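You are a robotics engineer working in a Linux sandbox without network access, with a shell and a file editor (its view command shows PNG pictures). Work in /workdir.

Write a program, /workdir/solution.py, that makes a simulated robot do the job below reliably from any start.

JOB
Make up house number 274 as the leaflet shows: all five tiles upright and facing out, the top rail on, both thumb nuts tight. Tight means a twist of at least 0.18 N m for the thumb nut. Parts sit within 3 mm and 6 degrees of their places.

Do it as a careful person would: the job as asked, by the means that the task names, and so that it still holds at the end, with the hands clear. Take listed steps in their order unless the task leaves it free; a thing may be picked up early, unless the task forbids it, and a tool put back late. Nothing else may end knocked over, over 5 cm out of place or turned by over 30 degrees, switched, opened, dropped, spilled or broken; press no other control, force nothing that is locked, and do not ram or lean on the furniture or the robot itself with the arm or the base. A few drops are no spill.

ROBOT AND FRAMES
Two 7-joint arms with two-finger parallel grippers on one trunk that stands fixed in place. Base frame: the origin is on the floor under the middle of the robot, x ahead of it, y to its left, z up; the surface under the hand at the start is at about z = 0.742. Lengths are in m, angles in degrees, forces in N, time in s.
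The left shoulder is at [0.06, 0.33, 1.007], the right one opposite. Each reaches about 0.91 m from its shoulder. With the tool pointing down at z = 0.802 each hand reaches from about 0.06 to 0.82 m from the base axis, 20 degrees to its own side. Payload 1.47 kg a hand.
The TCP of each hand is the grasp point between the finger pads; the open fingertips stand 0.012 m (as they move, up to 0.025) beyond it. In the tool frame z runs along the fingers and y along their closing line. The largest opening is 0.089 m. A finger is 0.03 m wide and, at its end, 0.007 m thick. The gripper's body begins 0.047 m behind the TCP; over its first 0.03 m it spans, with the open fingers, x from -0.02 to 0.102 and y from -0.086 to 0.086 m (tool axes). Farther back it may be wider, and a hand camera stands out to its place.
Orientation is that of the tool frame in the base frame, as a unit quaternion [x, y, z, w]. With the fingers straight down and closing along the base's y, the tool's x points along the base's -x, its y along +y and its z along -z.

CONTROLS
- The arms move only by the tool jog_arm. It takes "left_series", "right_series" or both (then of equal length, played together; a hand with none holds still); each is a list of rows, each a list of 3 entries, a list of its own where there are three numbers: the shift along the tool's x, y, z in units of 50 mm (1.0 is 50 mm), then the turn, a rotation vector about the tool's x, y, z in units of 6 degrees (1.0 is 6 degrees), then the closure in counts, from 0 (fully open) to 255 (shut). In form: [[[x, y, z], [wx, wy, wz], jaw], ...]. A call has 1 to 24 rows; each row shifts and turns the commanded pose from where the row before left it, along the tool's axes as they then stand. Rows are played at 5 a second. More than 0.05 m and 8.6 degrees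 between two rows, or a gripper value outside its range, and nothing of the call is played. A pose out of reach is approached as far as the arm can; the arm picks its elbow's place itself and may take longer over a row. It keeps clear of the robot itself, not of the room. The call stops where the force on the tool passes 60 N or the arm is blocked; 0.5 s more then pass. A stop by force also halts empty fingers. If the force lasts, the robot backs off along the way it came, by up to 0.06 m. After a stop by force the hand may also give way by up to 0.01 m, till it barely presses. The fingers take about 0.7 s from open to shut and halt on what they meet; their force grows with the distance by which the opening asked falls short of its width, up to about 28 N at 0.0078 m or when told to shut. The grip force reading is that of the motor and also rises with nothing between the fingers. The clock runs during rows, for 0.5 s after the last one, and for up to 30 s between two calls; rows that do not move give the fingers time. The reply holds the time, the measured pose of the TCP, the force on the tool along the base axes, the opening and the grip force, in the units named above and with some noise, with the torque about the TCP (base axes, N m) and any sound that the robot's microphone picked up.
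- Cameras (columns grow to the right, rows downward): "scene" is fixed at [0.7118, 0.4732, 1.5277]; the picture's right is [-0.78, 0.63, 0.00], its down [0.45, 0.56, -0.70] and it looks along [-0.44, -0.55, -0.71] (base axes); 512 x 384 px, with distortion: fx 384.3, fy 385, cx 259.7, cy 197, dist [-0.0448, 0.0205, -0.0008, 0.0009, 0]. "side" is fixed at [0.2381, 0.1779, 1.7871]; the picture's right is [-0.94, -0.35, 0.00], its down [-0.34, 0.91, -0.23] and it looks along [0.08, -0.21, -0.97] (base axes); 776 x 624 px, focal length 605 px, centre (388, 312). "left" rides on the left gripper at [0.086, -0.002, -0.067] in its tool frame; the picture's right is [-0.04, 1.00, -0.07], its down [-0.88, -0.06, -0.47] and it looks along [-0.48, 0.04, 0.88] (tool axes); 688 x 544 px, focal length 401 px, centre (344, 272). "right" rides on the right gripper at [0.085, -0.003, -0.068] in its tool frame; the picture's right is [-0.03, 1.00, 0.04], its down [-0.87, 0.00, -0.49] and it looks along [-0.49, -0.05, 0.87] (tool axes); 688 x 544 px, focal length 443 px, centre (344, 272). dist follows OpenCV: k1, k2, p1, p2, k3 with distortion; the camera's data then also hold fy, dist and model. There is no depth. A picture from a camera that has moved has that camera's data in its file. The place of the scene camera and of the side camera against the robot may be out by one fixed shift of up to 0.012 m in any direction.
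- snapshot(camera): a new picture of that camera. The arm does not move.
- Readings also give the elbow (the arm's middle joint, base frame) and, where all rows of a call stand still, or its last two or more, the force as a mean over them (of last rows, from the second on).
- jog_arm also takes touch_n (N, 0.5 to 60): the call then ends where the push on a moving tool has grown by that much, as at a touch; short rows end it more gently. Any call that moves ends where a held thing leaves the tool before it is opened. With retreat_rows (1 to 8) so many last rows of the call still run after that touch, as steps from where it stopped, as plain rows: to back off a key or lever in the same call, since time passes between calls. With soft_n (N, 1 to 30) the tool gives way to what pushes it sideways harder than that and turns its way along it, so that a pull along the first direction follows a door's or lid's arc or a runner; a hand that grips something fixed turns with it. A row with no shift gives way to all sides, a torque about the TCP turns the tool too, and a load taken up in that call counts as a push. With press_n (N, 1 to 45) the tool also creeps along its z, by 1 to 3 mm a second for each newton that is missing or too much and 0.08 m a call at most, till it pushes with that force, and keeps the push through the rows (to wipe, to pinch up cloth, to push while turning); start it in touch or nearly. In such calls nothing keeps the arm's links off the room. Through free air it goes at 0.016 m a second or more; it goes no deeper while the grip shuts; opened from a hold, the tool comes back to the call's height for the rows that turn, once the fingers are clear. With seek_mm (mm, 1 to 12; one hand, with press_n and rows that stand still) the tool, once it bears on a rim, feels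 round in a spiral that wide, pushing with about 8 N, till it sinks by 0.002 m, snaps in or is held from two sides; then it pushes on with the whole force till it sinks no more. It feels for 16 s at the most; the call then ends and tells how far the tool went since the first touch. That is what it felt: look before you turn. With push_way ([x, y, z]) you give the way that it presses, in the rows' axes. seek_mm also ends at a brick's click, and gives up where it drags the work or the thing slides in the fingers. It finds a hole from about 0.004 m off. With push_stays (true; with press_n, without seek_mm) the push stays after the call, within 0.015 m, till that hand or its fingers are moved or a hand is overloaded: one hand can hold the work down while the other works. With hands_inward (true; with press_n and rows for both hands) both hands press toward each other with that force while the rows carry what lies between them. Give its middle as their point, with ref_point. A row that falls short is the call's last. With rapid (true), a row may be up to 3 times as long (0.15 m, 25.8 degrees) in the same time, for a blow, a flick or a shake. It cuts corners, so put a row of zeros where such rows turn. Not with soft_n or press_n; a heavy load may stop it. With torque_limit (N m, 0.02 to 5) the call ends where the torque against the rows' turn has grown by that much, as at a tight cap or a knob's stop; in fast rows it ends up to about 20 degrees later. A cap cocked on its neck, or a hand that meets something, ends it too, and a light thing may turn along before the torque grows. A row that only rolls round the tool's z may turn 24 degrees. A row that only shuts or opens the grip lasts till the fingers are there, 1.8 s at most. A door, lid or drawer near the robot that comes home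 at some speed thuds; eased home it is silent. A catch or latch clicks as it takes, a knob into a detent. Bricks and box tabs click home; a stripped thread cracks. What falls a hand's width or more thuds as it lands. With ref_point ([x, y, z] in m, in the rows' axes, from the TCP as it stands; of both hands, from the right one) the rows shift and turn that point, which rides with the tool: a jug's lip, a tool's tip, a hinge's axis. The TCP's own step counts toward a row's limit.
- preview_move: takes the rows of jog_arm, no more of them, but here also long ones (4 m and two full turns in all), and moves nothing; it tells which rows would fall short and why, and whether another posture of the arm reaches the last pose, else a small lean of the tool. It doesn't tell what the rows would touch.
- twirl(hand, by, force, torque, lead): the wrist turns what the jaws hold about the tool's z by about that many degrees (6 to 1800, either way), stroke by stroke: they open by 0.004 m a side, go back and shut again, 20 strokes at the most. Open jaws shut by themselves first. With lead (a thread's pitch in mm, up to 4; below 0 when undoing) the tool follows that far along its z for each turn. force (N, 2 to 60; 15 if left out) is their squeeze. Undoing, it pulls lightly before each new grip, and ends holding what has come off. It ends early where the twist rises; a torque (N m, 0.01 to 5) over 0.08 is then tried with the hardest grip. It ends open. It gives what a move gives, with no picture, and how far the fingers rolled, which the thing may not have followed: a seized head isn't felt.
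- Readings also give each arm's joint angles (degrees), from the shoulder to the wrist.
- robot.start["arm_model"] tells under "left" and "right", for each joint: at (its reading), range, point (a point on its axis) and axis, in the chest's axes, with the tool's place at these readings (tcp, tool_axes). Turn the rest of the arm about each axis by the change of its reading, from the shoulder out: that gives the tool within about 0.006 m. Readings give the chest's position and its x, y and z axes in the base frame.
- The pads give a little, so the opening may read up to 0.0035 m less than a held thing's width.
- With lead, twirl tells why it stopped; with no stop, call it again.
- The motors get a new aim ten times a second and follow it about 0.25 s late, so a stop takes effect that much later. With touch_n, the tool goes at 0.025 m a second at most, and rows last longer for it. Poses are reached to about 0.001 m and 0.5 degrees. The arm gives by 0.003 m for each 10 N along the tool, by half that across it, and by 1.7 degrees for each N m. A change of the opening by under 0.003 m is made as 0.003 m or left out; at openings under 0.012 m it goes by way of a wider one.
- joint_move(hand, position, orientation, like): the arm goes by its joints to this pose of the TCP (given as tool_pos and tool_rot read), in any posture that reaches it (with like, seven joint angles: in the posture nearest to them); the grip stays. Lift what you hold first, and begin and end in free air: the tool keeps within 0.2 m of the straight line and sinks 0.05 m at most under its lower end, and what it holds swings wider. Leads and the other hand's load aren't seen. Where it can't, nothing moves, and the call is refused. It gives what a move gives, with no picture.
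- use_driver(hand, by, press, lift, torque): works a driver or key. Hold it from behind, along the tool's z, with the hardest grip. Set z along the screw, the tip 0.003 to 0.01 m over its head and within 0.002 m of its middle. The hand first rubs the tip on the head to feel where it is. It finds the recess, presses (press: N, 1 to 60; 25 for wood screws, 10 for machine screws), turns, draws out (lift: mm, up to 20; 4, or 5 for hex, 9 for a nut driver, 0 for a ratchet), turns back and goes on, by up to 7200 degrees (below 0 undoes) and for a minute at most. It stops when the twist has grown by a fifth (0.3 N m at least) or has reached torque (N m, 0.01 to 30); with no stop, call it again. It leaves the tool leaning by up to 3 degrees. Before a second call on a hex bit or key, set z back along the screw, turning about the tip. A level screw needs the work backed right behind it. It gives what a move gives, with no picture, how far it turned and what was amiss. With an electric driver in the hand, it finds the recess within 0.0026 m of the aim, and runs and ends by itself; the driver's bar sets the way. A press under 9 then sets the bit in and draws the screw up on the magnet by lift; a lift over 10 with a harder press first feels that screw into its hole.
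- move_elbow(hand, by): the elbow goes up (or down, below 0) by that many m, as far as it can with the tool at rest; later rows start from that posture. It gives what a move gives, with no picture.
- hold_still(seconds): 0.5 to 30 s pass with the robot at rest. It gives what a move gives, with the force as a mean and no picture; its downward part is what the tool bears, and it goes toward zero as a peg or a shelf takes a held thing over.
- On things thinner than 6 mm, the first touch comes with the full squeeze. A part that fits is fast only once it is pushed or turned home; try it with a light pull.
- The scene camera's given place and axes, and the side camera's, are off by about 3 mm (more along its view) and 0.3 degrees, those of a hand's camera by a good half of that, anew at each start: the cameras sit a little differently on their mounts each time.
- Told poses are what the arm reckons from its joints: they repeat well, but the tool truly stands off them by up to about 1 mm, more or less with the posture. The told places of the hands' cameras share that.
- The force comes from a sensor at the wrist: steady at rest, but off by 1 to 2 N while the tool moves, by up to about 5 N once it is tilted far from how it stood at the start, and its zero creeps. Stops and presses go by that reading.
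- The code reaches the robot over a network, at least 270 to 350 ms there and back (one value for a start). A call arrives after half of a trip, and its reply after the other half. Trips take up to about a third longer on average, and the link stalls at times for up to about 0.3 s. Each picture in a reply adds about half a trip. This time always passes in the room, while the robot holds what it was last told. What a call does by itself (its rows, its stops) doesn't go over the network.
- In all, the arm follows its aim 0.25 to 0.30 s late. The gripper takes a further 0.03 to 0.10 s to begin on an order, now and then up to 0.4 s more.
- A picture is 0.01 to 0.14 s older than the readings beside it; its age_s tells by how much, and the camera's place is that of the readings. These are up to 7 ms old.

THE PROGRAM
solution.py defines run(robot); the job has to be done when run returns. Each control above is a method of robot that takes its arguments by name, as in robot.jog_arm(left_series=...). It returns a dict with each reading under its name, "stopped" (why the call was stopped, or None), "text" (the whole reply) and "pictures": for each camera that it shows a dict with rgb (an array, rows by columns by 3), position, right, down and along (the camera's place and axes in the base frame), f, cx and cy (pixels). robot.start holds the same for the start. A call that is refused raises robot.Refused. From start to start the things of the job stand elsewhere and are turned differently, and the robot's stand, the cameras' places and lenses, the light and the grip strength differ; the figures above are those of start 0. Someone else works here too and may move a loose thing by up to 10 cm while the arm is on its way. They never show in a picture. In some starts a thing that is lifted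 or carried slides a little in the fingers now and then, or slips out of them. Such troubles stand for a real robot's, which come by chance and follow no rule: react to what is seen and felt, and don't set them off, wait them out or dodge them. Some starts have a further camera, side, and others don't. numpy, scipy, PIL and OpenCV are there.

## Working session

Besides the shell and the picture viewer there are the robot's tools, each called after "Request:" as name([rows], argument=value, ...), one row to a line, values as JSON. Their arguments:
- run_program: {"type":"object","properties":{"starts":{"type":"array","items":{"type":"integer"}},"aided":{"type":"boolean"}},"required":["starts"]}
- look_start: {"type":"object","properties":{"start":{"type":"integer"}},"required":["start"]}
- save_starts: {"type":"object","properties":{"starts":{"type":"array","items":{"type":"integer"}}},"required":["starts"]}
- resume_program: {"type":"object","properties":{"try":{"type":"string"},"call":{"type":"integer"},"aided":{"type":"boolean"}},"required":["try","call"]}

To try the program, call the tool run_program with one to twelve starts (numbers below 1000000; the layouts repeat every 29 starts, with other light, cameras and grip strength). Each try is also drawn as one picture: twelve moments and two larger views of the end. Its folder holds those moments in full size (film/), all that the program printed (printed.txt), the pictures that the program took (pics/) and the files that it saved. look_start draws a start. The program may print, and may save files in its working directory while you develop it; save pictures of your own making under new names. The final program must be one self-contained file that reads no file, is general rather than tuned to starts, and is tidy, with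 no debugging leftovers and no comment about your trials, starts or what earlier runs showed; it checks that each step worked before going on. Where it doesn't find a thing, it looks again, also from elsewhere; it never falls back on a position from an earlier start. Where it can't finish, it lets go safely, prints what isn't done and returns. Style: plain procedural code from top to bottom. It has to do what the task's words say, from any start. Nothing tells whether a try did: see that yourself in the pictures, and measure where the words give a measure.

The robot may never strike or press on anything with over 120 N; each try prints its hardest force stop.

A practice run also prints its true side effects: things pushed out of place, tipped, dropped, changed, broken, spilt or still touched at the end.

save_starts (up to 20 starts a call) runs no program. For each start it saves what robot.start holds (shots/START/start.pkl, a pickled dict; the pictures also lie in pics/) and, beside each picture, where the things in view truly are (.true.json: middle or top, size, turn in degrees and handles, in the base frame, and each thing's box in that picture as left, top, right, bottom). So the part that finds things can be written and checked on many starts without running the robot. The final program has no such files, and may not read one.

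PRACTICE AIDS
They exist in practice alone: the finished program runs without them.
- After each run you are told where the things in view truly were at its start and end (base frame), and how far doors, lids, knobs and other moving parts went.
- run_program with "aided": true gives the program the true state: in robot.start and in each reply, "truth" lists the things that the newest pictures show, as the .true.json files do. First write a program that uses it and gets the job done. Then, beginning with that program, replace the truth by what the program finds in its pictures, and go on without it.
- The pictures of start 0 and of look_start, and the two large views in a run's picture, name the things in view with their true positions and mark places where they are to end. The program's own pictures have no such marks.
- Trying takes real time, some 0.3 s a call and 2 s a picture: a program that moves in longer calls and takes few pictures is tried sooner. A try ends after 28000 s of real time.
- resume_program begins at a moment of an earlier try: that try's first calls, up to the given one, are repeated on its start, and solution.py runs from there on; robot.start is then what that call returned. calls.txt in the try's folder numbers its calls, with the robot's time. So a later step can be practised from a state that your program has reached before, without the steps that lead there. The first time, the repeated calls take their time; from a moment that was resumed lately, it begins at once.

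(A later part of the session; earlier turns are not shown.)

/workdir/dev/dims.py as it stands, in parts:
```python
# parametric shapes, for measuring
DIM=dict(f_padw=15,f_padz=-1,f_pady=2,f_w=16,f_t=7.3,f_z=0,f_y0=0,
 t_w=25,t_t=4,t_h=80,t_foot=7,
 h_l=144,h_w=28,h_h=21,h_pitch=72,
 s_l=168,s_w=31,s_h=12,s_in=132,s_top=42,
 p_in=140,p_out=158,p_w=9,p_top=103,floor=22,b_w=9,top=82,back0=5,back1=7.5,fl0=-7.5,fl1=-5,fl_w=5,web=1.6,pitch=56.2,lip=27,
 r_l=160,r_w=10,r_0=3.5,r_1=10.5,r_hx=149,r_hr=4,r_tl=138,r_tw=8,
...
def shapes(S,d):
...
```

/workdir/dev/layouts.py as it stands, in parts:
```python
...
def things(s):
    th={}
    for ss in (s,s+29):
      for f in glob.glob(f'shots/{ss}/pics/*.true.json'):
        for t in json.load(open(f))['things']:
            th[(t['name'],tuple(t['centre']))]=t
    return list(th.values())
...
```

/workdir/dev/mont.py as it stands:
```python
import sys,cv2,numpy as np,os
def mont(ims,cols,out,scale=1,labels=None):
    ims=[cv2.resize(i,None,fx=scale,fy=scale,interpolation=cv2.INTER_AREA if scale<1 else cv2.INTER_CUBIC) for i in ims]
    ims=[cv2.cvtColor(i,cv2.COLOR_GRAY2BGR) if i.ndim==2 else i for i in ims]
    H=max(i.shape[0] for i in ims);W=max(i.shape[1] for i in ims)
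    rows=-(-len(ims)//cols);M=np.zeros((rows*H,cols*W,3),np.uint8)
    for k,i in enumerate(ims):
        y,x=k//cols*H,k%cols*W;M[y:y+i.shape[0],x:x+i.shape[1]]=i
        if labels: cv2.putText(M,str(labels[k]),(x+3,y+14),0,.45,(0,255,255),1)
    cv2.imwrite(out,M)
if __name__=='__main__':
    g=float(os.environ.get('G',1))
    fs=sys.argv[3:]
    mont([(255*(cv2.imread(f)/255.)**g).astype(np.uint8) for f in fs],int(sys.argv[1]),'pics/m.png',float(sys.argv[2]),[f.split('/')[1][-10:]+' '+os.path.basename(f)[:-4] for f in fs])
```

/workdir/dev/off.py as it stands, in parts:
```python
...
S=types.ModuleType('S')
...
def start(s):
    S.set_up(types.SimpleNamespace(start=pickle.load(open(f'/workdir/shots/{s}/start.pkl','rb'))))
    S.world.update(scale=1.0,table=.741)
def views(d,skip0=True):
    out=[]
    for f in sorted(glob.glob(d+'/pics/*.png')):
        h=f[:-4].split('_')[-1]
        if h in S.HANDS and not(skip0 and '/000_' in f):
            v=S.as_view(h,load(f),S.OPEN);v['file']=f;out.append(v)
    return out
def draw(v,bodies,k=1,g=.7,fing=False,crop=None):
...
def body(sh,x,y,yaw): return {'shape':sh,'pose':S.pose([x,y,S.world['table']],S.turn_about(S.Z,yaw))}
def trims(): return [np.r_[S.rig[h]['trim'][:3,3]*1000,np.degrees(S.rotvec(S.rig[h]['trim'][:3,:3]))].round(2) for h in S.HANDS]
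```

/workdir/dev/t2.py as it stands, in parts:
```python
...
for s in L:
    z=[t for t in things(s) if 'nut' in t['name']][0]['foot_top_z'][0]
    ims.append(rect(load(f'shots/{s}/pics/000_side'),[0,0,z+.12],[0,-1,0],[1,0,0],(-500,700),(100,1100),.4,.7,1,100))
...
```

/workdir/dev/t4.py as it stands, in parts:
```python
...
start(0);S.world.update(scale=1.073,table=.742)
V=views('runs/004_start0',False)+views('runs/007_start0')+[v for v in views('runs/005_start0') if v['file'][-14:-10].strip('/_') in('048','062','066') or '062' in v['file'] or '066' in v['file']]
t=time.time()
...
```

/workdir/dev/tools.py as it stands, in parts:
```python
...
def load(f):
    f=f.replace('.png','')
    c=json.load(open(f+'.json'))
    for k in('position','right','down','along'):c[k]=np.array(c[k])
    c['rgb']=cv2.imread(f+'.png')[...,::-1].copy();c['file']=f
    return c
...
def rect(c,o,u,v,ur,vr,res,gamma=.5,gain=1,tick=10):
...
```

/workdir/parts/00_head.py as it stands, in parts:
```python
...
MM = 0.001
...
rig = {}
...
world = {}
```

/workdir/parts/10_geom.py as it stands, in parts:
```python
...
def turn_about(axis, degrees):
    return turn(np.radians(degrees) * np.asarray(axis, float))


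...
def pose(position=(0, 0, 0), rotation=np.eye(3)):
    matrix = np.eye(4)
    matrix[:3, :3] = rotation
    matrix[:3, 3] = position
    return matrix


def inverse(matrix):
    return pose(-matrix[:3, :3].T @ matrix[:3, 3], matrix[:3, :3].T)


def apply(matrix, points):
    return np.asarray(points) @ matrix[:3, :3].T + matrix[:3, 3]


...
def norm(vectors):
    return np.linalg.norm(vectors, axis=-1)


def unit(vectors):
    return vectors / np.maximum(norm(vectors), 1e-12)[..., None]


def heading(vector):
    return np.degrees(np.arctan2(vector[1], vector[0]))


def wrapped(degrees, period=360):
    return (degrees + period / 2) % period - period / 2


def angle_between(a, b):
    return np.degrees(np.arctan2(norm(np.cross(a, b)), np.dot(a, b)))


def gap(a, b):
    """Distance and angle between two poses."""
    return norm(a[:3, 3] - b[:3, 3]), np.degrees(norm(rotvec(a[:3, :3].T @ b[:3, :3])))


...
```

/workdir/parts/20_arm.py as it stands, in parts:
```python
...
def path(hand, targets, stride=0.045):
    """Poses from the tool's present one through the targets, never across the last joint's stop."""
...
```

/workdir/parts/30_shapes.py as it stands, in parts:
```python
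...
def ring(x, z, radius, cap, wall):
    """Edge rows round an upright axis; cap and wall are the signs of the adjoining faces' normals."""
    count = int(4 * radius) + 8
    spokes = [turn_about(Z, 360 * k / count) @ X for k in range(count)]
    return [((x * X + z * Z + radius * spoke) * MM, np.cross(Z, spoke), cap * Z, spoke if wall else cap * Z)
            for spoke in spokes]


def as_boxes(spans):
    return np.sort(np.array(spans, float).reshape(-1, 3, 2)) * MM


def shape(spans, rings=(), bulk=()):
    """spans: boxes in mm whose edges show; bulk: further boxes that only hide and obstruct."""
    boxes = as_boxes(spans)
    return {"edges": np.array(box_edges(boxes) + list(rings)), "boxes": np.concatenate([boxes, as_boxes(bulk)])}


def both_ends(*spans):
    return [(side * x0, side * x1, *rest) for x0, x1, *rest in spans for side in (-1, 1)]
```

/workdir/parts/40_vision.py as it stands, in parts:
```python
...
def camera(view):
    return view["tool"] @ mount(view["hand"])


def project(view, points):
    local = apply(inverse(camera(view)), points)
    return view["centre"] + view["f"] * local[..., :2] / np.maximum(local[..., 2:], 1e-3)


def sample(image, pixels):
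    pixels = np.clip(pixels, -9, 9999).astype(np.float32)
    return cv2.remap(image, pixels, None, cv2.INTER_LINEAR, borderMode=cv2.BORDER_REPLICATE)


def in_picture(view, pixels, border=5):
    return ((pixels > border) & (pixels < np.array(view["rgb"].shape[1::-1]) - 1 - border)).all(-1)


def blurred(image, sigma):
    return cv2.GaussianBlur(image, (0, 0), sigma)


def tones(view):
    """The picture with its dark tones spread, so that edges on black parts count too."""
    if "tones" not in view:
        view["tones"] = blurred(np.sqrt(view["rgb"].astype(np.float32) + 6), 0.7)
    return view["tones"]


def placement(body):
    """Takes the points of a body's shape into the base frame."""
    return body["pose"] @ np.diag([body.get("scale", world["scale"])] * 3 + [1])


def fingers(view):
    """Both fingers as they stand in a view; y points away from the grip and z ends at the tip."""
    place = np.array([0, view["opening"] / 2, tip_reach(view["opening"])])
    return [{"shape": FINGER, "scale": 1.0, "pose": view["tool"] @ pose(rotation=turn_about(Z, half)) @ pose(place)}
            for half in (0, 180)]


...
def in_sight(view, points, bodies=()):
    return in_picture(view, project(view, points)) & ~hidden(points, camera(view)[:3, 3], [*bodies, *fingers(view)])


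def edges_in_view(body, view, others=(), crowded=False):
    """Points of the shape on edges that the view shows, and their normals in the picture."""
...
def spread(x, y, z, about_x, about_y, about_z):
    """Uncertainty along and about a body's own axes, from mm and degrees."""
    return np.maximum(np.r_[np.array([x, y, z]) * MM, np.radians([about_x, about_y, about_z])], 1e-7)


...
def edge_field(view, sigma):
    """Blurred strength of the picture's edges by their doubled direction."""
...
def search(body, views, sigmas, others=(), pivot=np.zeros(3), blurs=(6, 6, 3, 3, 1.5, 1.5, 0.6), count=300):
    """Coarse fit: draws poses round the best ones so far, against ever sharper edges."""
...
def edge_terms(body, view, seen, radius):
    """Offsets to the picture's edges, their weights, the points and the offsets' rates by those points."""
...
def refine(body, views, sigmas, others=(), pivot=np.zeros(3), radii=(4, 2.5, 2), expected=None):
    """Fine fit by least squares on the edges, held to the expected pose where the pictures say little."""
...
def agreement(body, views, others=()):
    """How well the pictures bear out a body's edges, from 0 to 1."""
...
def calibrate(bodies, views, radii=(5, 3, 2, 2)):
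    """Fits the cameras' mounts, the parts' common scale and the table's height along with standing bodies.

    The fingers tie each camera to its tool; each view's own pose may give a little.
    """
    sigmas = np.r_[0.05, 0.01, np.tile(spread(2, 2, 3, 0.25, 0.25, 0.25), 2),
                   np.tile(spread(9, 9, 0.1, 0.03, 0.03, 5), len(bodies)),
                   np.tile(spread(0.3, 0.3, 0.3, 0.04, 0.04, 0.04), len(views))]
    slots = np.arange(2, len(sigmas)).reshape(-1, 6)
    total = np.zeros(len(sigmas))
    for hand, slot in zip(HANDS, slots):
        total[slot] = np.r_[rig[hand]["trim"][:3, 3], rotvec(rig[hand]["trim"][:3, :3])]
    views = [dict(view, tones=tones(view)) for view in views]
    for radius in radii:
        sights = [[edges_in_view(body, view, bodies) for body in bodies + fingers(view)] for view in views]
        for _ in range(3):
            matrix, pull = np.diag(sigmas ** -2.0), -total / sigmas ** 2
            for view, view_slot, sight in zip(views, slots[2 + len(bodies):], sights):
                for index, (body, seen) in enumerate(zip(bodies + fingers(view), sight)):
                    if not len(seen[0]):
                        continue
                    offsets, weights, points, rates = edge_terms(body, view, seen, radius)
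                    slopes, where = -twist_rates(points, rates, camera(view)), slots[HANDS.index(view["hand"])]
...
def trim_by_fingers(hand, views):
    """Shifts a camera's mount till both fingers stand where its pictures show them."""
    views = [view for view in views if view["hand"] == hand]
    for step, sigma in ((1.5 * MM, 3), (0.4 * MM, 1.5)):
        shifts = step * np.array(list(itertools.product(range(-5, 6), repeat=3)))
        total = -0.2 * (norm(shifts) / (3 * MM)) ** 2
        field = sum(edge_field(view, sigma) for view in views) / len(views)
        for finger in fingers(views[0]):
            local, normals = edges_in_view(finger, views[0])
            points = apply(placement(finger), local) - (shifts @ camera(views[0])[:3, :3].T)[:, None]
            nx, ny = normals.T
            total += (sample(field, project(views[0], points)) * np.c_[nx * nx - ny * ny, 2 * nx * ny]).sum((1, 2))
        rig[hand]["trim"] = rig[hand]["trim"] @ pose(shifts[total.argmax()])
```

View /workdir/pics/m.png

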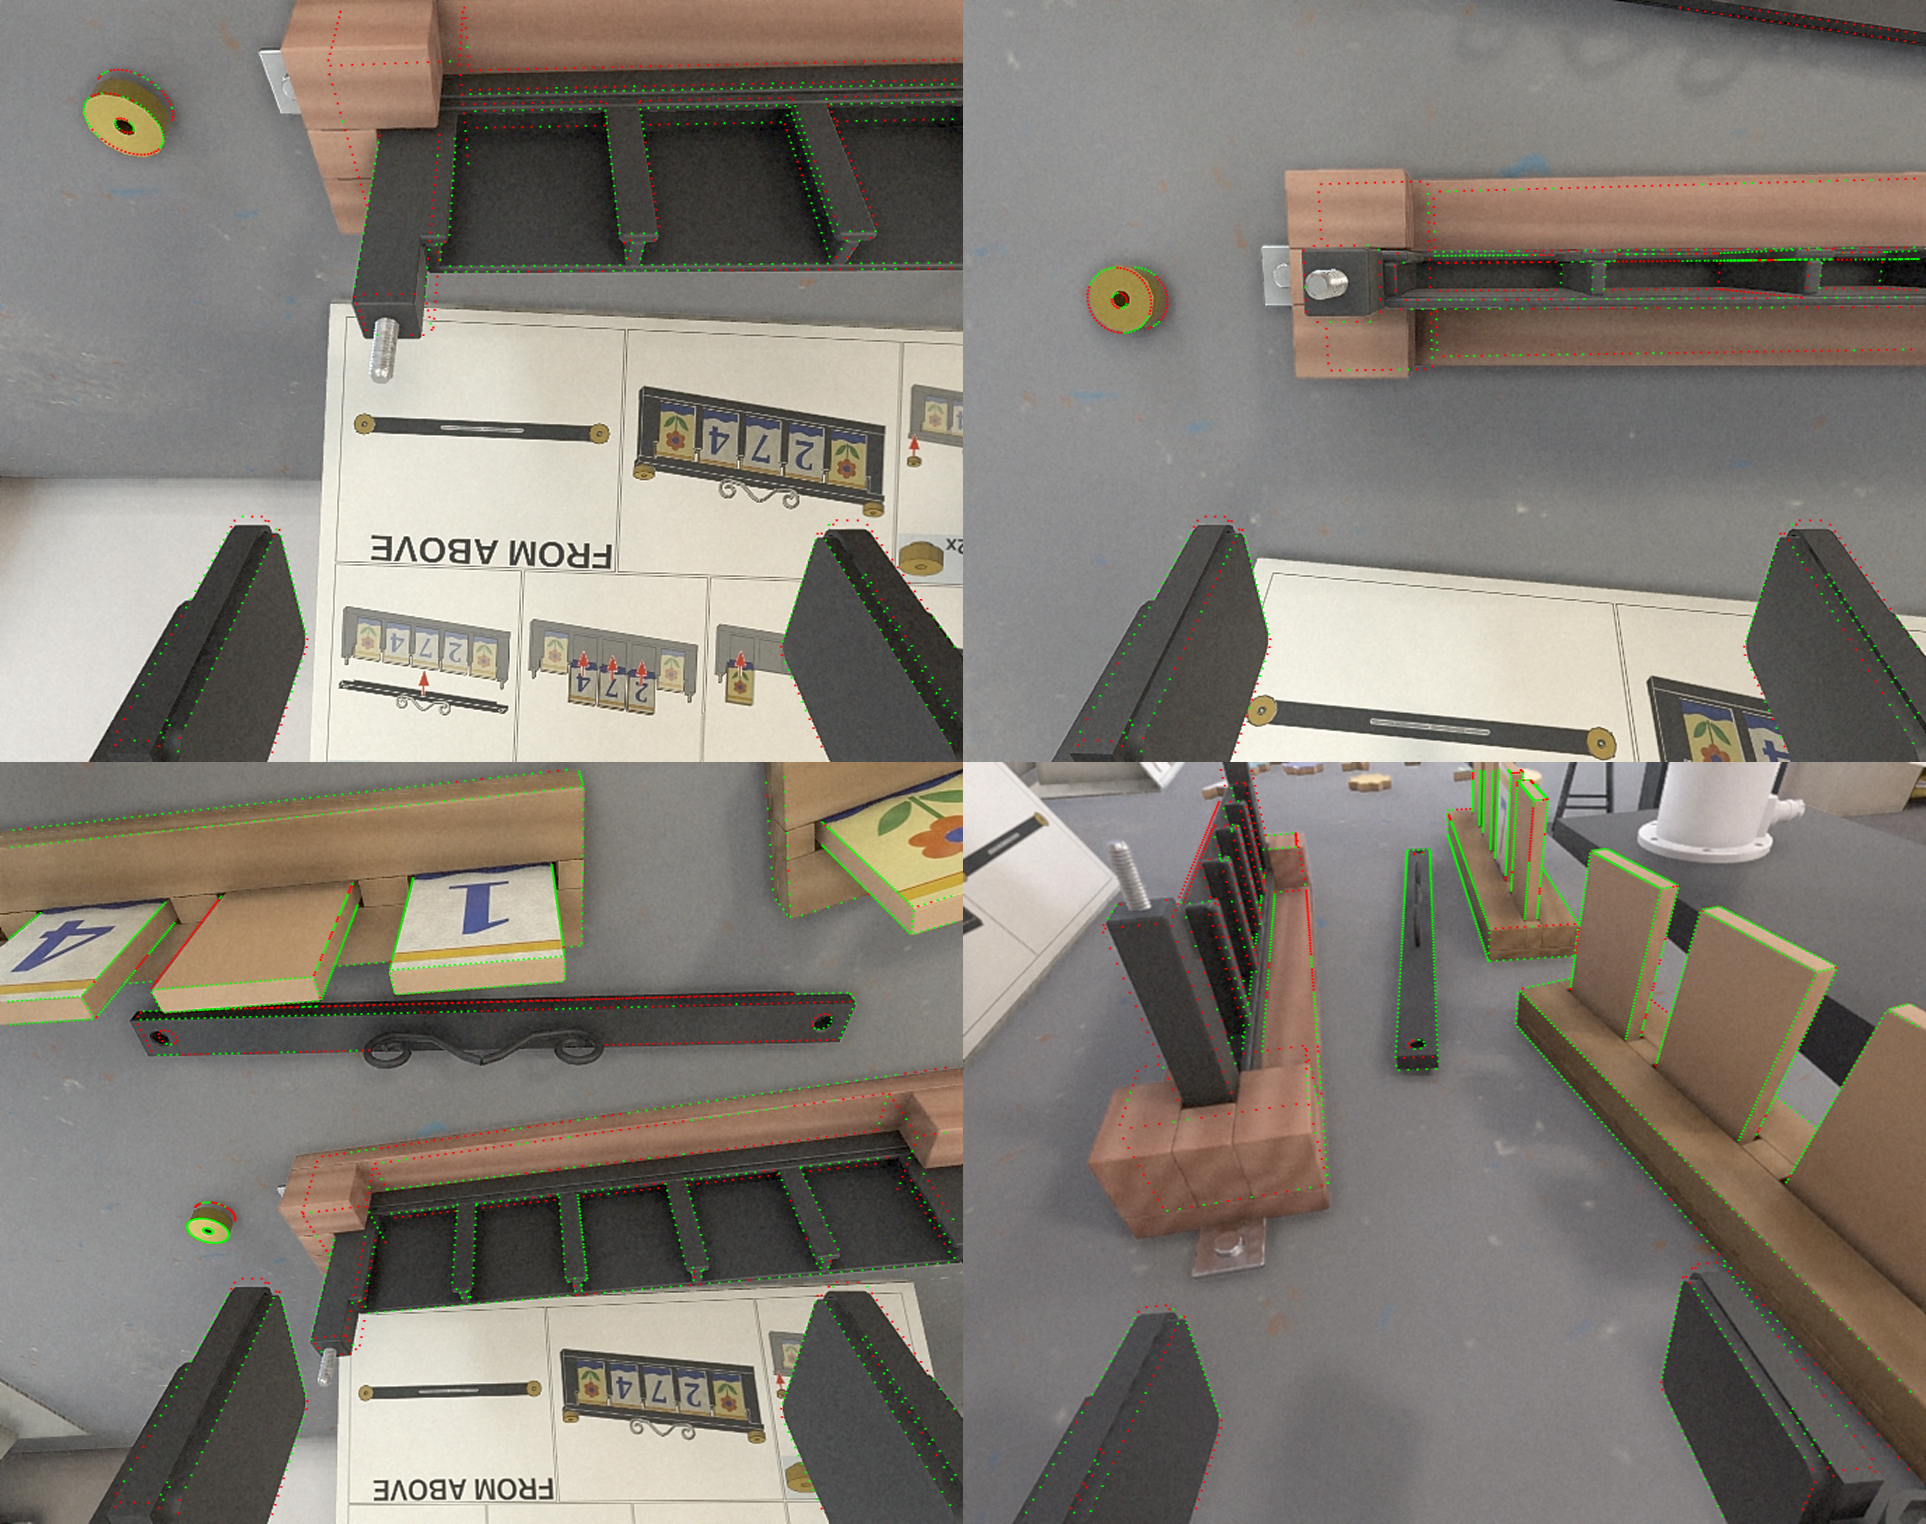

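```bash
cd /workdir; python3 - <<'E'
import re
p='parts/30_shapes.py';s=open(p).read()
s=s.replace('''def as_boxes(''','''def line(start, end):
    """Edge rows along an outline."""
    return [(point * MM, unit(np.subtract(end, start)), Z, -Z)
            for point in np.linspace(start, end, int(norm(np.subtract(end, start))) + 4)]


def as_boxes(''').replace('def shape(spans, rings=(), bulk=())','def shape(spans, outlines=(), bulk=())').replace('list(rings)','list(outlines)')
open(p,'w').write(s)
p='dev/dims.py';s=open(p).read()
s=re.sub(r"FINGER=lambda.*\n","FINGER=lambda:sh([],S.line((-f_padw,f_y0,-26),(-f_padw,f_y0,-5))+S.line((-11,f_y0,f_padz),(11,f_y0,f_padz))+S.line((16,f_t,-20),(16,f_t,-4))+S.line((f_w,3.2,-1),(f_w,6.4,-1)),[(-14,14,0.5,6.5,-38,-1.5),(-9,9,7,14,-38,-7),(-15,15,1,22,-52,-38),(-15,15,-8,40,-75,-50)]),\n",s)
s=s.replace('f_pady=2,f_w=16,','f_w=15,').replace('f_z=0,','').replace('s_l=168,s_w=31,s_h=12,s_in=132,s_top=42','s_l=179,s_w=34,s_h=12,s_in=138,s_top=42').replace('p_in=140','p_in=142').replace('floor=22','floor=24')
open(p,'w').write(s)
E
cat > dev/fitdims.py <<'E'
from off import *
import dims,copy,json
src=open('parts/40_vision.py').read().replace("    views = [dict(view, tones=tones(view)) for view in views]\n","")
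exec(src,S.__dict__)
D=dict(dims.DIM)
if os.path.exists('dev/dims.json'):D.update(json.load(open('dev/dims.json')))
own=dict(f='FINGER',t='TILE',h='HOLDER',s='STAND',r='RAIL',n='NUT')
name=lambda k:own.get(k[0],'FRAME') if k[1]=='_' else 'FRAME'
sh={k:f() for k,f in dims.shapes(S,D).items()};S.__dict__.update(sh)
sets=[]
for s in (0,5,11,13):
    start(s);T=things(s);S.world.update(scale=[t for t in T if 'rail' in t['name']][0]['size'][0]/.32,table=[t for t in T if 'rail' in t['name']][0]['foot_top_z'][0])
    V=views(f'runs/007_start{s}',False)
    if s==0:V+=views('runs/004_start0')+[v for v in views('runs/005_start0') if any(x in v['file'] for x in('/048','/062','/066'))]
    for v in V:v['t0']=v['tool']
    for h in S.HANDS:S.trim_by_fingers(h,V)
    for v in V:
        for k in(3,1.5):v.pop(k,0)
    B=[]
    for t in T:
        for k,n in(('tile','TILE'),('holder','HOLDER'),('frame','FRAME'),('frame','STAND'),('rail','RAIL'),('nut','NUT')):
            if k in t['name']:B.append(body(sh[n],*t['centre'][:2],t['yaw']));B[-1]['name']=n
    sets.append((dict(S.rig),dict(S.world),V,B))
def use(x):S.rig.clear();S.rig.update(x[0]);S.world.clear();S.world.update(x[1])
for it in range(4):
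    for x in sets:
        use(x)
        for v in x[2]:v['tool']=v['t0']
        S.calibrate(x[3],x[2],(4,2,2) if it<2 else (2,2));x[1].update(S.world)
        if it==3:print(trims(),S.world,'jit',np.abs([S.gap(v['tool'],v['t0']) for v in x[2]]).max(0)*[1000,1],{b['name']:round(float(S.agreement(b,x[2],x[3])),2) for b in x[3]})
    for n in sh:
        keys=[k for k in D if name(k)==n and k not in('h_pitch','t_foot','h_l')]
        from scipy.spatial import cKDTree
        P=sh[n]['edges'][:,0];tree=cKDTree(P);dP=[]
        for k in keys:
            Q=dims.shapes(S,{**D,k:D[k]+.02})[n]()['edges'][:,0];d,i=cKDTree(Q).query(P)
            e=(Q[i]-P);tt=sh[n]['edges'][:,1];e-=tt*(e*tt).sum(1)[:,None];e[S.norm(e)>.0001]=0;dP.append(e/.02)
        dP=np.array(dP);A=np.eye(len(keys))*3;g=np.zeros(len(keys))
        for x in sets:
            use(x)
            for v in x[2]:
                for b in (S.fingers(v) if n=='FINGER' else [b for b in x[3] if b['name']==n]):
                    seen=S.edges_in_view(b,v,x[3])
                    if not len(seen[0]):continue
                    o,w,p,r=S.edge_terms(b,v,seen,4 if it<1 else 3 if it<2 else 2)
                    J=(dP[:,tree.query(seen[0])[1]]@S.placement(b)[:3,:3].T*r).sum(2).T
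                    A+=J.T*w@J;g+=J.T@(w*o)
        for k,d in zip(keys,np.linalg.solve(A,g)):D[k]=round(float(D[k]+1.5*d),2)
        sh[n].update(dims.shapes(S,D)[n]())
    if it>1:print(D)
json.dump(D,open('dev/dims.json','w'))
E
time python3 dev/fitdims.py >/dev/null; python3 dev/fitdims.py
```

```text
{'f_padw': 14.71, 'f_padz': -0.85, 'f_w': 14.94, 'f_t': 7.0, 'f_y0': 0.1, 't_w': 24.75, 't_t': 3.84, 't_h': 79.7, 't_foot': 7, 'h_l': 144, 'h_w': 27.83, 'h_h': 20.24, 'h_pitch': 72, 's_l': 180.04, 's_w': 34.91, 's_h': 11.23, 's_in': 140.38, 's_top': 39.27, 'p_in': 142.32, 'p_out': 157.87, 'p_w': 7.74, 'p_top': 103.89, 'floor': 24.79, 'b_w': 8.66, 'top': 81.28, 'back0': 4.61, 'back1': 7.45, 'fl0': -7.25, 'fl1': -5.34, 'fl_w': 4.92, 'web': 1.86, 'pitch': 56.06, 'lip': 26.59, 'r_l': 160.13, 'r_w': 10.08, 'r_0': 1.17, 'r_1': 11.85, 'r_hx': 150.01, 'r_hr': 3.55, 'r_tl': 138.0, 'r_tw': 9.56, 'n_r': 12.52, 'n_h': 12.65, 'n_hr': 2.71}
[array([-0.33, -0.63,  0.45,  0.12,  0.1 , -0.02]), array([-2.94, -2.34, -0.95, -0.07,  0.18, -0.08])] {'scale': np.float64(1.0711110899554788), 'table': np.float64(0.7423118516826176)} jit [0.741 0.078] {'TILE': 0.85, 'RAIL': 0.87, 'NUT': 0.79, 'FRAME': 0.78, 'STAND': 0.82, 'HOLDER': 0.9}
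[array([-2.3 ,  0.48,  0.61,  0.1 , -0.05,  0.08]), array([-1.39, -0.36, -2.06, -0.21,  0.04, -0.11])] {'scale': np.float64(1.027355022718426), 'table': np.float64(0.7489576009917832)} jit [0.633 0.06 ] {'TILE': 0.78, 'RAIL': 0.83, 'NUT': 0.79, 'HOLDER': 0.86, 'FRAME': 0.74, 'STAND': 0.8}
[array([-0.21,  0.75, -3.41, -0.01, -0.  ,  0.02]), array([-2.13, -1.18, -3.19,  0.01, -0.08,  0.07])] {'scale': np.float64(0.9727856266663188), 'table': np.float64(0.742109545479839)} jit [0.391 0.028] {'TILE': 0.77, 'RAIL': 0.85, 'NUT': 0.83, 'FRAME': 0.78, 'STAND': 0.79, 'HOLDER': 0.87}
[array([-1.57, -0.14, -0.97, -0.16,  0.02,  0.3 ]), array([-1.09,  0.04, -6.87,  0.09, -0.  ,  0.02])] {'scale': np.float64(0.9914239887402717), 'table': np.float64(0.7342723779791778)} jit [0.618 0.063] {'TILE': 0.84, 'RAIL': 0.81, 'NUT': 0.79, 'HOLDER': 0.84, 'FRAME': 0.78, 'STAND': 0.83}
{'f_padw': 14.71, 'f_padz': -0.86, 'f_w': 14.93, 'f_t': 7.0, 'f_y0': 0.1, 't_w': 24.75, 't_t': 3.84, 't_h': 79.69, 't_foot': 7, 'h_l': 144, 'h_w': 27.84, 'h_h': 20.22, 'h_pitch': 72, 's_l': 180.06, 's_w': 34.93, 's_h': 11.15, 's_in': 140.4, 's_top': 39.2, 'p_in': 142.36, 'p_out': 157.89, 'p_w': 7.74, 'p_top': 103.82, 'floor': 24.72, 'b_w': 8.72, 'top': 81.22, 'back0': 4.58, 'back1': 7.43, 'fl0': -7.28, 'fl1': -5.37, 'fl_w': 4.92, 'web': 1.85, 'pitch': 56.07, 'lip': 26.53, 'r_l': 160.16, 'r_w': 10.08, 'r_0': 1.13, 'r_1': 11.81, 'r_hx': 150.02, 'r_hr': 3.55, 'r_tl': 138.0, 'r_tw': 9.54, 'n_r': 12.53, 'n_h': 12.6, 'n_hr': 2.71}
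real	0m33.038s
user	0m32.920s
sys	0m0.296s
```

```bash
cd /workdir
cat > dev/t3.py <<'E'
from tools import *
D='runs/005_start0/pics/'
a=rect(load(D+'045_left'),[.45,-.1,1.1],[1,0,0],[0,0,1],(-70,130),(-30,140),2.6,.8,1,20)
b=rect(load(D+'047_left'),[.45,-.1,1.1],[-1,0,0],[0,0,1],(-100,100),(-30,140),2.6,.8,1,20)
c=rect(load(D+'057_left'),[.45,-.1,1.1],[-1,0,0],[0,0,1],(-100,100),(-30,140),2.6,.8,1,20)
mont([a,b,c],3,'pics/m.png')
E
python3 dev/t3.py
cat >> parts/30_shapes.py <<'E'
# Sizes are nominal, in mm; the whole kit shares one scale, which is measured. x runs along a part,
# y from its front to its back. A tile's origin is its middle, any other part's the middle of its foot.
BAYS = (-112, -56, 0, 56, 112)
SLOTS = (-108, -36, 36, 108)
STUDS = (-150, 150)
BAY_FLOOR, BAY_RIM, POST_TOP, STUD_TOP = 24, 81.5, 104, 121.5
SLOT_FLOOR, SLOT_RIM = 7, 21

TILE = shape([(-24.8, 24.8, -3.9, 3.9, -39.8, 39.8)])
HOLDER = shape([(-144, 144, -27.9, 27.9, 0, 20.4)])
STAND = shape([(-180, 180, -35, 35, 0, 11.4), *both_ends((140.4, 180, -35, 35, 11.4, 39.4))])
FRAME = shape([(-142.3, 142.3, -8.7, 8.7, 11.4, 24.5), (-142.3, 142.3, 4.7, 7.4, 24.5, 81.3),
               (-142.3, 142.3, -7.3, -5.3, 24.5, 26.6),
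               *both_ends((142.3, 157.8, -7.8, 7.8, 11.4, 103.8),
                          *[(x - 1.9, x + 1.9, -5.3, 4.7, 24.5, 81.3) for x in (28, 84, 140)],
                          *[(x - 4.9, x + 4.9, -7.3, -5.3, 26.6, 81.3) for x in (28, 84, 140)])],
              bulk=both_ends((147, 153, -3, 3, POST_TOP, STUD_TOP)))
RAIL = shape([(-160, 160, -10, 10, 4, 11.9)], ring(-150, 11.9, 3.55, 1, 0) + ring(150, 11.9, 3.55, 1, 0),
             [(-140, 140, -9, 9, 0, 4), (-48, 48, -2.5, 2.5, 12, 37)])
NUT = shape([], ring(0, 12.8, 12.6, 1, 1) + ring(0, 0, 12.6, -1, 1) + ring(0, 12.8, 2.7, 1, 0),
            [(-8.8, 8.8, -8.8, 8.8, 0, 12.5)])
LEAFLET = shape([(-201, 201, 0, 3, 0, 285)])
FINGER = shape([], line((-14.7, 0.1, -26), (-14.7, 0.1, -5)) + line((-11, 0.1, -0.86), (11, 0.1, -0.86))
               + line((16, 7, -20), (16, 7, -4)) + line((14.93, 3.2, -1), (14.93, 6.4, -1)),
               [(-14.5, 14.5, 0.2, 6.8, -38, -1), (-9, 9, 7, 13, -38, -7), (-15, 15, 1, 20, -52, -38),
                (-15, 15, -2, 42, -80, -50)])


E
cat > parts/50_find.py <<'E'
# ---------------------------------------------------------------- finding the parts

def warmth(view):
    """Wood, clay and brass against the grey room."""
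    logs = np.log(blurred(view["rgb"].astype(np.float32), 1) + 8)
    ratio = logs[..., 0] - logs[..., 2]
    return np.clip((ratio - np.percentile(ratio, 35) - 0.1) / 0.4, 0, 2)


def darkness(view):
    """Narrow black things."""
    light = np.log(blurred(view["rgb"].astype(np.float32).mean(2), 1.5) + 4)
    size = int(view["f"] * 0.045 / (camera(view)[2, 3] - world["table"]))
    return np.clip(cv2.morphologyEx(light, cv2.MORPH_BLACKHAT, np.ones((size, size))) / 0.6, 0, 1) * (warmth(view) < 0.5)


def patches(views, feature, size, count, others=(), cell=0.003):
    """Poses on the table where an oblong (length, width, height in mm) stands out most by the feature."""
    length, width, height = np.array(size) * MM * world["scale"]
    grid = np.stack(np.meshgrid(np.arange(0.12, 1.08, cell), np.arange(-0.95, 0.65, cell), world["table"] + height,
                                indexing="ij"), -1)[:, :, 0]
    total, weight = np.zeros((2, *grid.shape[:2]), np.float32)
    for view in views:
        pixels = project(view, grid)
        seen = in_picture(view, pixels)
        seen[seen] = in_sight(view, grid[seen], others)
        steep = seen * unit(camera(view)[:3, 3] - grid)[..., 2] ** 6
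        total += steep * sample(feature(view), pixels)
        weight += steep
    plan = total / (weight + 0.02)
    reach = int(length / 2 / cell) + 8
    offsets = np.stack(np.meshgrid(*[np.arange(-reach, reach + 1) * cell] * 2, indexing="ij"), -1)
    yaws = np.arange(0, 180, 3 if length > 0.1 else 15)
    responses = []
    for yaw in yaws:
        beyond = np.abs(offsets @ turn_about(Z, yaw)[:2, :2]) - [length / 2, width / 2]
        core = beyond.max(2) <= 0
        rims = [(beyond[..., k] > 0.003) & (beyond[..., k] < 0.014) & (beyond[..., 1 - k] <= 0) for k in (0, 1)]
        responses.append(cv2.filter2D(plan, -1, core / core.sum() - sum(rim / rim.sum() for rim in rims) / 2))
    best, yaw_index = np.max(responses, 0), np.argmax(responses, 0)
    found = []
    while len(found) < count and best.max() > 0.08:
        at = np.unravel_index(best.argmax(), best.shape)
        found.append(pose(grid[at] - height * Z, turn_about(Z, yaws[yaw_index[at]])))
        best[(np.abs(apply(inverse(found[-1]), grid))[..., :2] < [0.7 * length, 0.7 * width + 0.005]).all(2)] = 0
    return found


def on_part(body, x, y, z):
    """The pose at a nominal place (mm) of a body."""
    return body["pose"] @ pose(np.array([x, y, z]) * MM * world["scale"])


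def half_turned(matrix):
    return matrix @ pose(rotation=turn_about(Z, 180))


def facing_robot(matrix):
    return matrix if matrix[:3, 1] @ matrix[:3, 3] > 0 else half_turned(matrix)


def everything(*but):
    return [body for body in world["things"] if not any(body is item for item in but)]


def of_shape(outline):
    return [body for body in world["things"] if body["shape"] is outline]


def fitted(outline, start, views, sigmas, others):
    body = {"shape": outline, "pose": start}
    views = [view for view in views if in_picture(view, project(view, start[:3, 3]), -40)]
    search(body, views, sigmas, others)
    refine(body, views, sigmas, others)
    body["fit"] = agreement(body, views, others)
    return body


def find_frame(views):
    """Finds the stand with its frame, and from them the kit's scale and the table's height."""
    whole = {key: np.concatenate([STAND[key], FRAME[key]]) for key in STAND}
    trials = []
    for start, scale in itertools.product(patches(views, warmth, (360, 70, 15), 4), (0.93, 0.98, 1.03, 1.08)):
        world["scale"] = scale
        trials.append((fitted(whole, facing_robot(start), views, spread(14, 10, 7, 0, 0, 3), []), scale))
    best, world["scale"] = max(trials, key=lambda trial: trial[0]["fit"])
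    world["table"] = best["pose"][2, 3]
    world["things"] = [{"shape": outline, "pose": best["pose"]} for outline in (STAND, FRAME)]
    world["stand"], world["frame"] = world["things"]
    calibrate(everything(), views, (8, 5, 3, 2))
    return agreement(world["frame"], views, everything()) > 0.45


def find_holders(views):
    """Finds both holders and puts a tile into each of their slots."""
    trials = [fitted(HOLDER, facing_robot(start), views, spread(14, 10, 0.5, 0, 0, 3), everything())
              for start in patches(views, warmth, (288, 56, 20), 4, everything())]
    holders = sorted(trials, key=lambda body: -body["fit"])[:2]
    if len(holders) < 2 or holders[1]["fit"] < 0.35:
        return False
    world["things"] += holders + [{"shape": TILE, "pose": on_part(holder, x, 0, SLOT_FLOOR + 40)}
                                  for holder in holders for x in SLOTS]
    return True


def find_leaflet(views):
    """Finds the leaflet that leans behind the frame, so that the hands can keep off it."""
    lean = pose(rotation=turn_about(X, -LEAFLET_LEAN))
    places = [on_part(world["stand"], x, y, 0) @ pose(rotation=turn_about(Z, yaw)) @ lean
              for x in range(-260, 261, 12) for y in range(40, 340, 8) for yaw in range(-30, 31, 3)]
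    places = np.array(places)
    points, tangents = LEAFLET["edges"][::25, 0] * world["scale"], LEAFLET["edges"][::25, 1]
    total = np.zeros(len(places))
    for view in views:
        here, there = (project(view, p @ places[:, :3, :3].transpose(0, 2, 1) + places[:, None, :3, 3])
                       for p in (points, points + MM * tangents))
        tx, ty = np.moveaxis(unit(there - here), -1, 0)
        field = sample(edge_field(view, 6), here)
        total += ((field[..., 0] * (ty * ty - tx * tx) - field[..., 1] * 2 * tx * ty) * in_picture(view, here)).sum(1)
    return fitted(LEAFLET, places[total.argmax()], views, spread(8, 8, 3, 1.5, 1, 2), everything())


E
sed -i 's/^LEAFLET = /LEAFLET_LEAN = 28\nLEAFLET = /' parts/30_shapes.py
sed -i 's/np.tile(spread(2, 2, 3, 0.25, 0.25, 0.25), 2)/np.tile(spread(2, 2, 4, 0.2, 0.2, 0.2), 2)/; s/for step, sigma in ((1.5 \* MM, 3), (0.4 \* MM, 1.5)):/for step, sigma in ((1.2 * MM, 3), (0.3 * MM, 1.5)):/; s/shifts = step \* np.array(list(itertools.product(range(-5, 6), repeat=3)))/shifts = step * np.array(list(itertools.product(range(-6, 7), range(-6, 7), range(-10, 11))))/; s/edges_in_view(body, view, bodies) for body in bodies + fingers/edges_in_view(body, view, world["things"]) for body in bodies + fingers/' parts/40_vision.py
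cat > dev/t5.py <<'E'
from off import *
ims=[]
for s in map(int,sys.argv[1:]):
    start(s);V=views(f'runs/007_start{s}',False);t=time.time()
    for h in S.HANDS:S.trim_by_fingers(h,V)
    T=things(s)
    def near(b,n):
        c=[t for t in T if n in t['name']]
        if not c:return None
        c=min(c,key=lambda t:S.norm(np.array(t['centre'][:2])-b['pose'][:2,3]));return ((b['pose'][:2,3]-c['centre'][:2])*1000).round(1).tolist(),round(float(S.wrapped(S.heading(b['pose'][:3,0])-c['yaw'],180)),1),round(float(b.get('fit',0)),2)
    ok=S.find_frame(V);print(s,ok,round(S.agreement(S.world['frame'],V,S.everything()),2),near(S.world['frame'],'frame'),round(S.world['scale'],3),round(S.world['table'],4),[(round(t['size'][0]/.32,3),t['foot_top_z'][0]) for t in T if 'rail' in t['name']],round(time.time()-t))
    ok=S.find_holders(V);print('  hold',ok,[near(b,'holder') for b in S.of_shape(S.HOLDER)])
    L=S.find_leaflet(V);print('  leaf',near(L,'leaf'),round(L['fit'],2),(L['pose'][2,3]-S.world['table']).round(4),S.angle_between(L['pose'][:3,2],S.Z).round(1),round(time.time()-t))
    print('  rail',[near(S.fitted(S.RAIL,p,V,S.spread(8,4,.5,0,0,2),S.everything()),'rail') for p in S.patches(V,S.darkness,(320,20,11),2,S.everything()+[L])])
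    print('  nuts',[near(S.fitted(S.NUT,p,V,S.spread(3,3,.5,0,0,0),S.everything()),'nut')[::2] for p in S.patches(V,S.warmth,(22,22,11),5,S.everything()+[L])],round(time.time()-t))
    ims+=[draw(v,S.everything()+[L]) for v in sorted(V,key=lambda v:-len(S.edges_in_view(L,v)[0]))[:2]]
mont(ims,4,'pics/m.png',.7)
E
python3 dev/t5.py 0 5 13 14
```

```text
0 True 0.75 ([1.1, -0.0], -0.5, 0.0) 1.071 0.7426 [(1.072, 0.742)] 9
  hold True [([1.3, 0.4], 0.1, 0.77), ([0.6, 0.1], -0.3, 0.71)]Traceback (most recent call last):
  File "/workdir/dev/t5.py", line 13, in <module>
    L=S.find_leaflet(V);print('  leaf',near(L,'leaf'),round(L['fit'],2),(L['pose'][2,3]-S.world['table']).round(4),S.angle_between(L['pose'][:3,2],S.Z).round(1),round(time.time()-t))
  File "/workdir/parts/50_find.py", line 118, in find_leaflet
    field = sample(edge_field(view, 6), here)
  File "/workdir/parts/40_vision.py", line 33, in sample
    return cv2.remap(image, pixels, None, cv2.INTER_LINEAR, borderMode=cv2.BORDER_REPLICATE)
           ~~~~~~~~~^^^^^^^^^^^^^^^^^^^^^^^^^^^^^^^^^^^^^^^^^^^^^^^^^^^^^^^^^^^^^^^^^^^^^^^^
cv2.error: OpenCV(4.12.0) /io/opencv/modules/imgproc/src/imgwarp.cpp:1713: error: (-215:Assertion failed) dst.cols < SHRT_MAX && dst.rows < SHRT_MAX && src.cols < SHRT_MAX && src.rows < SHRT_MAX in function 'remap'
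```

View /workdir/pics/m.png

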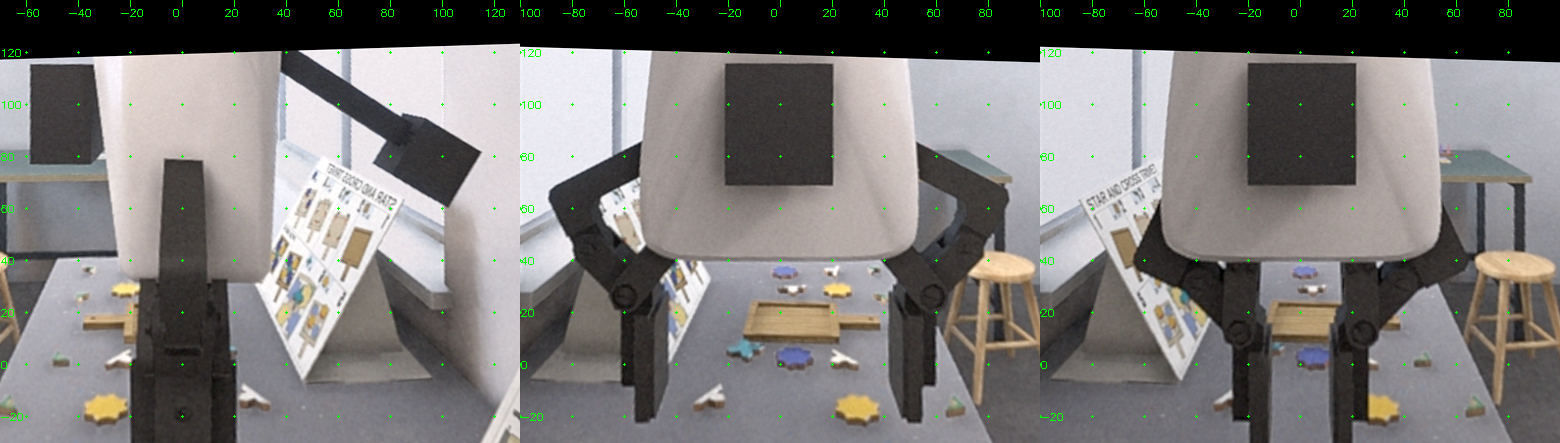

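```bash
cd /workdir; sed -i "s|pics/m.png|pics/g.png|" dev/t3.py; python3 dev/t3.py
```

```text
(no output)
```

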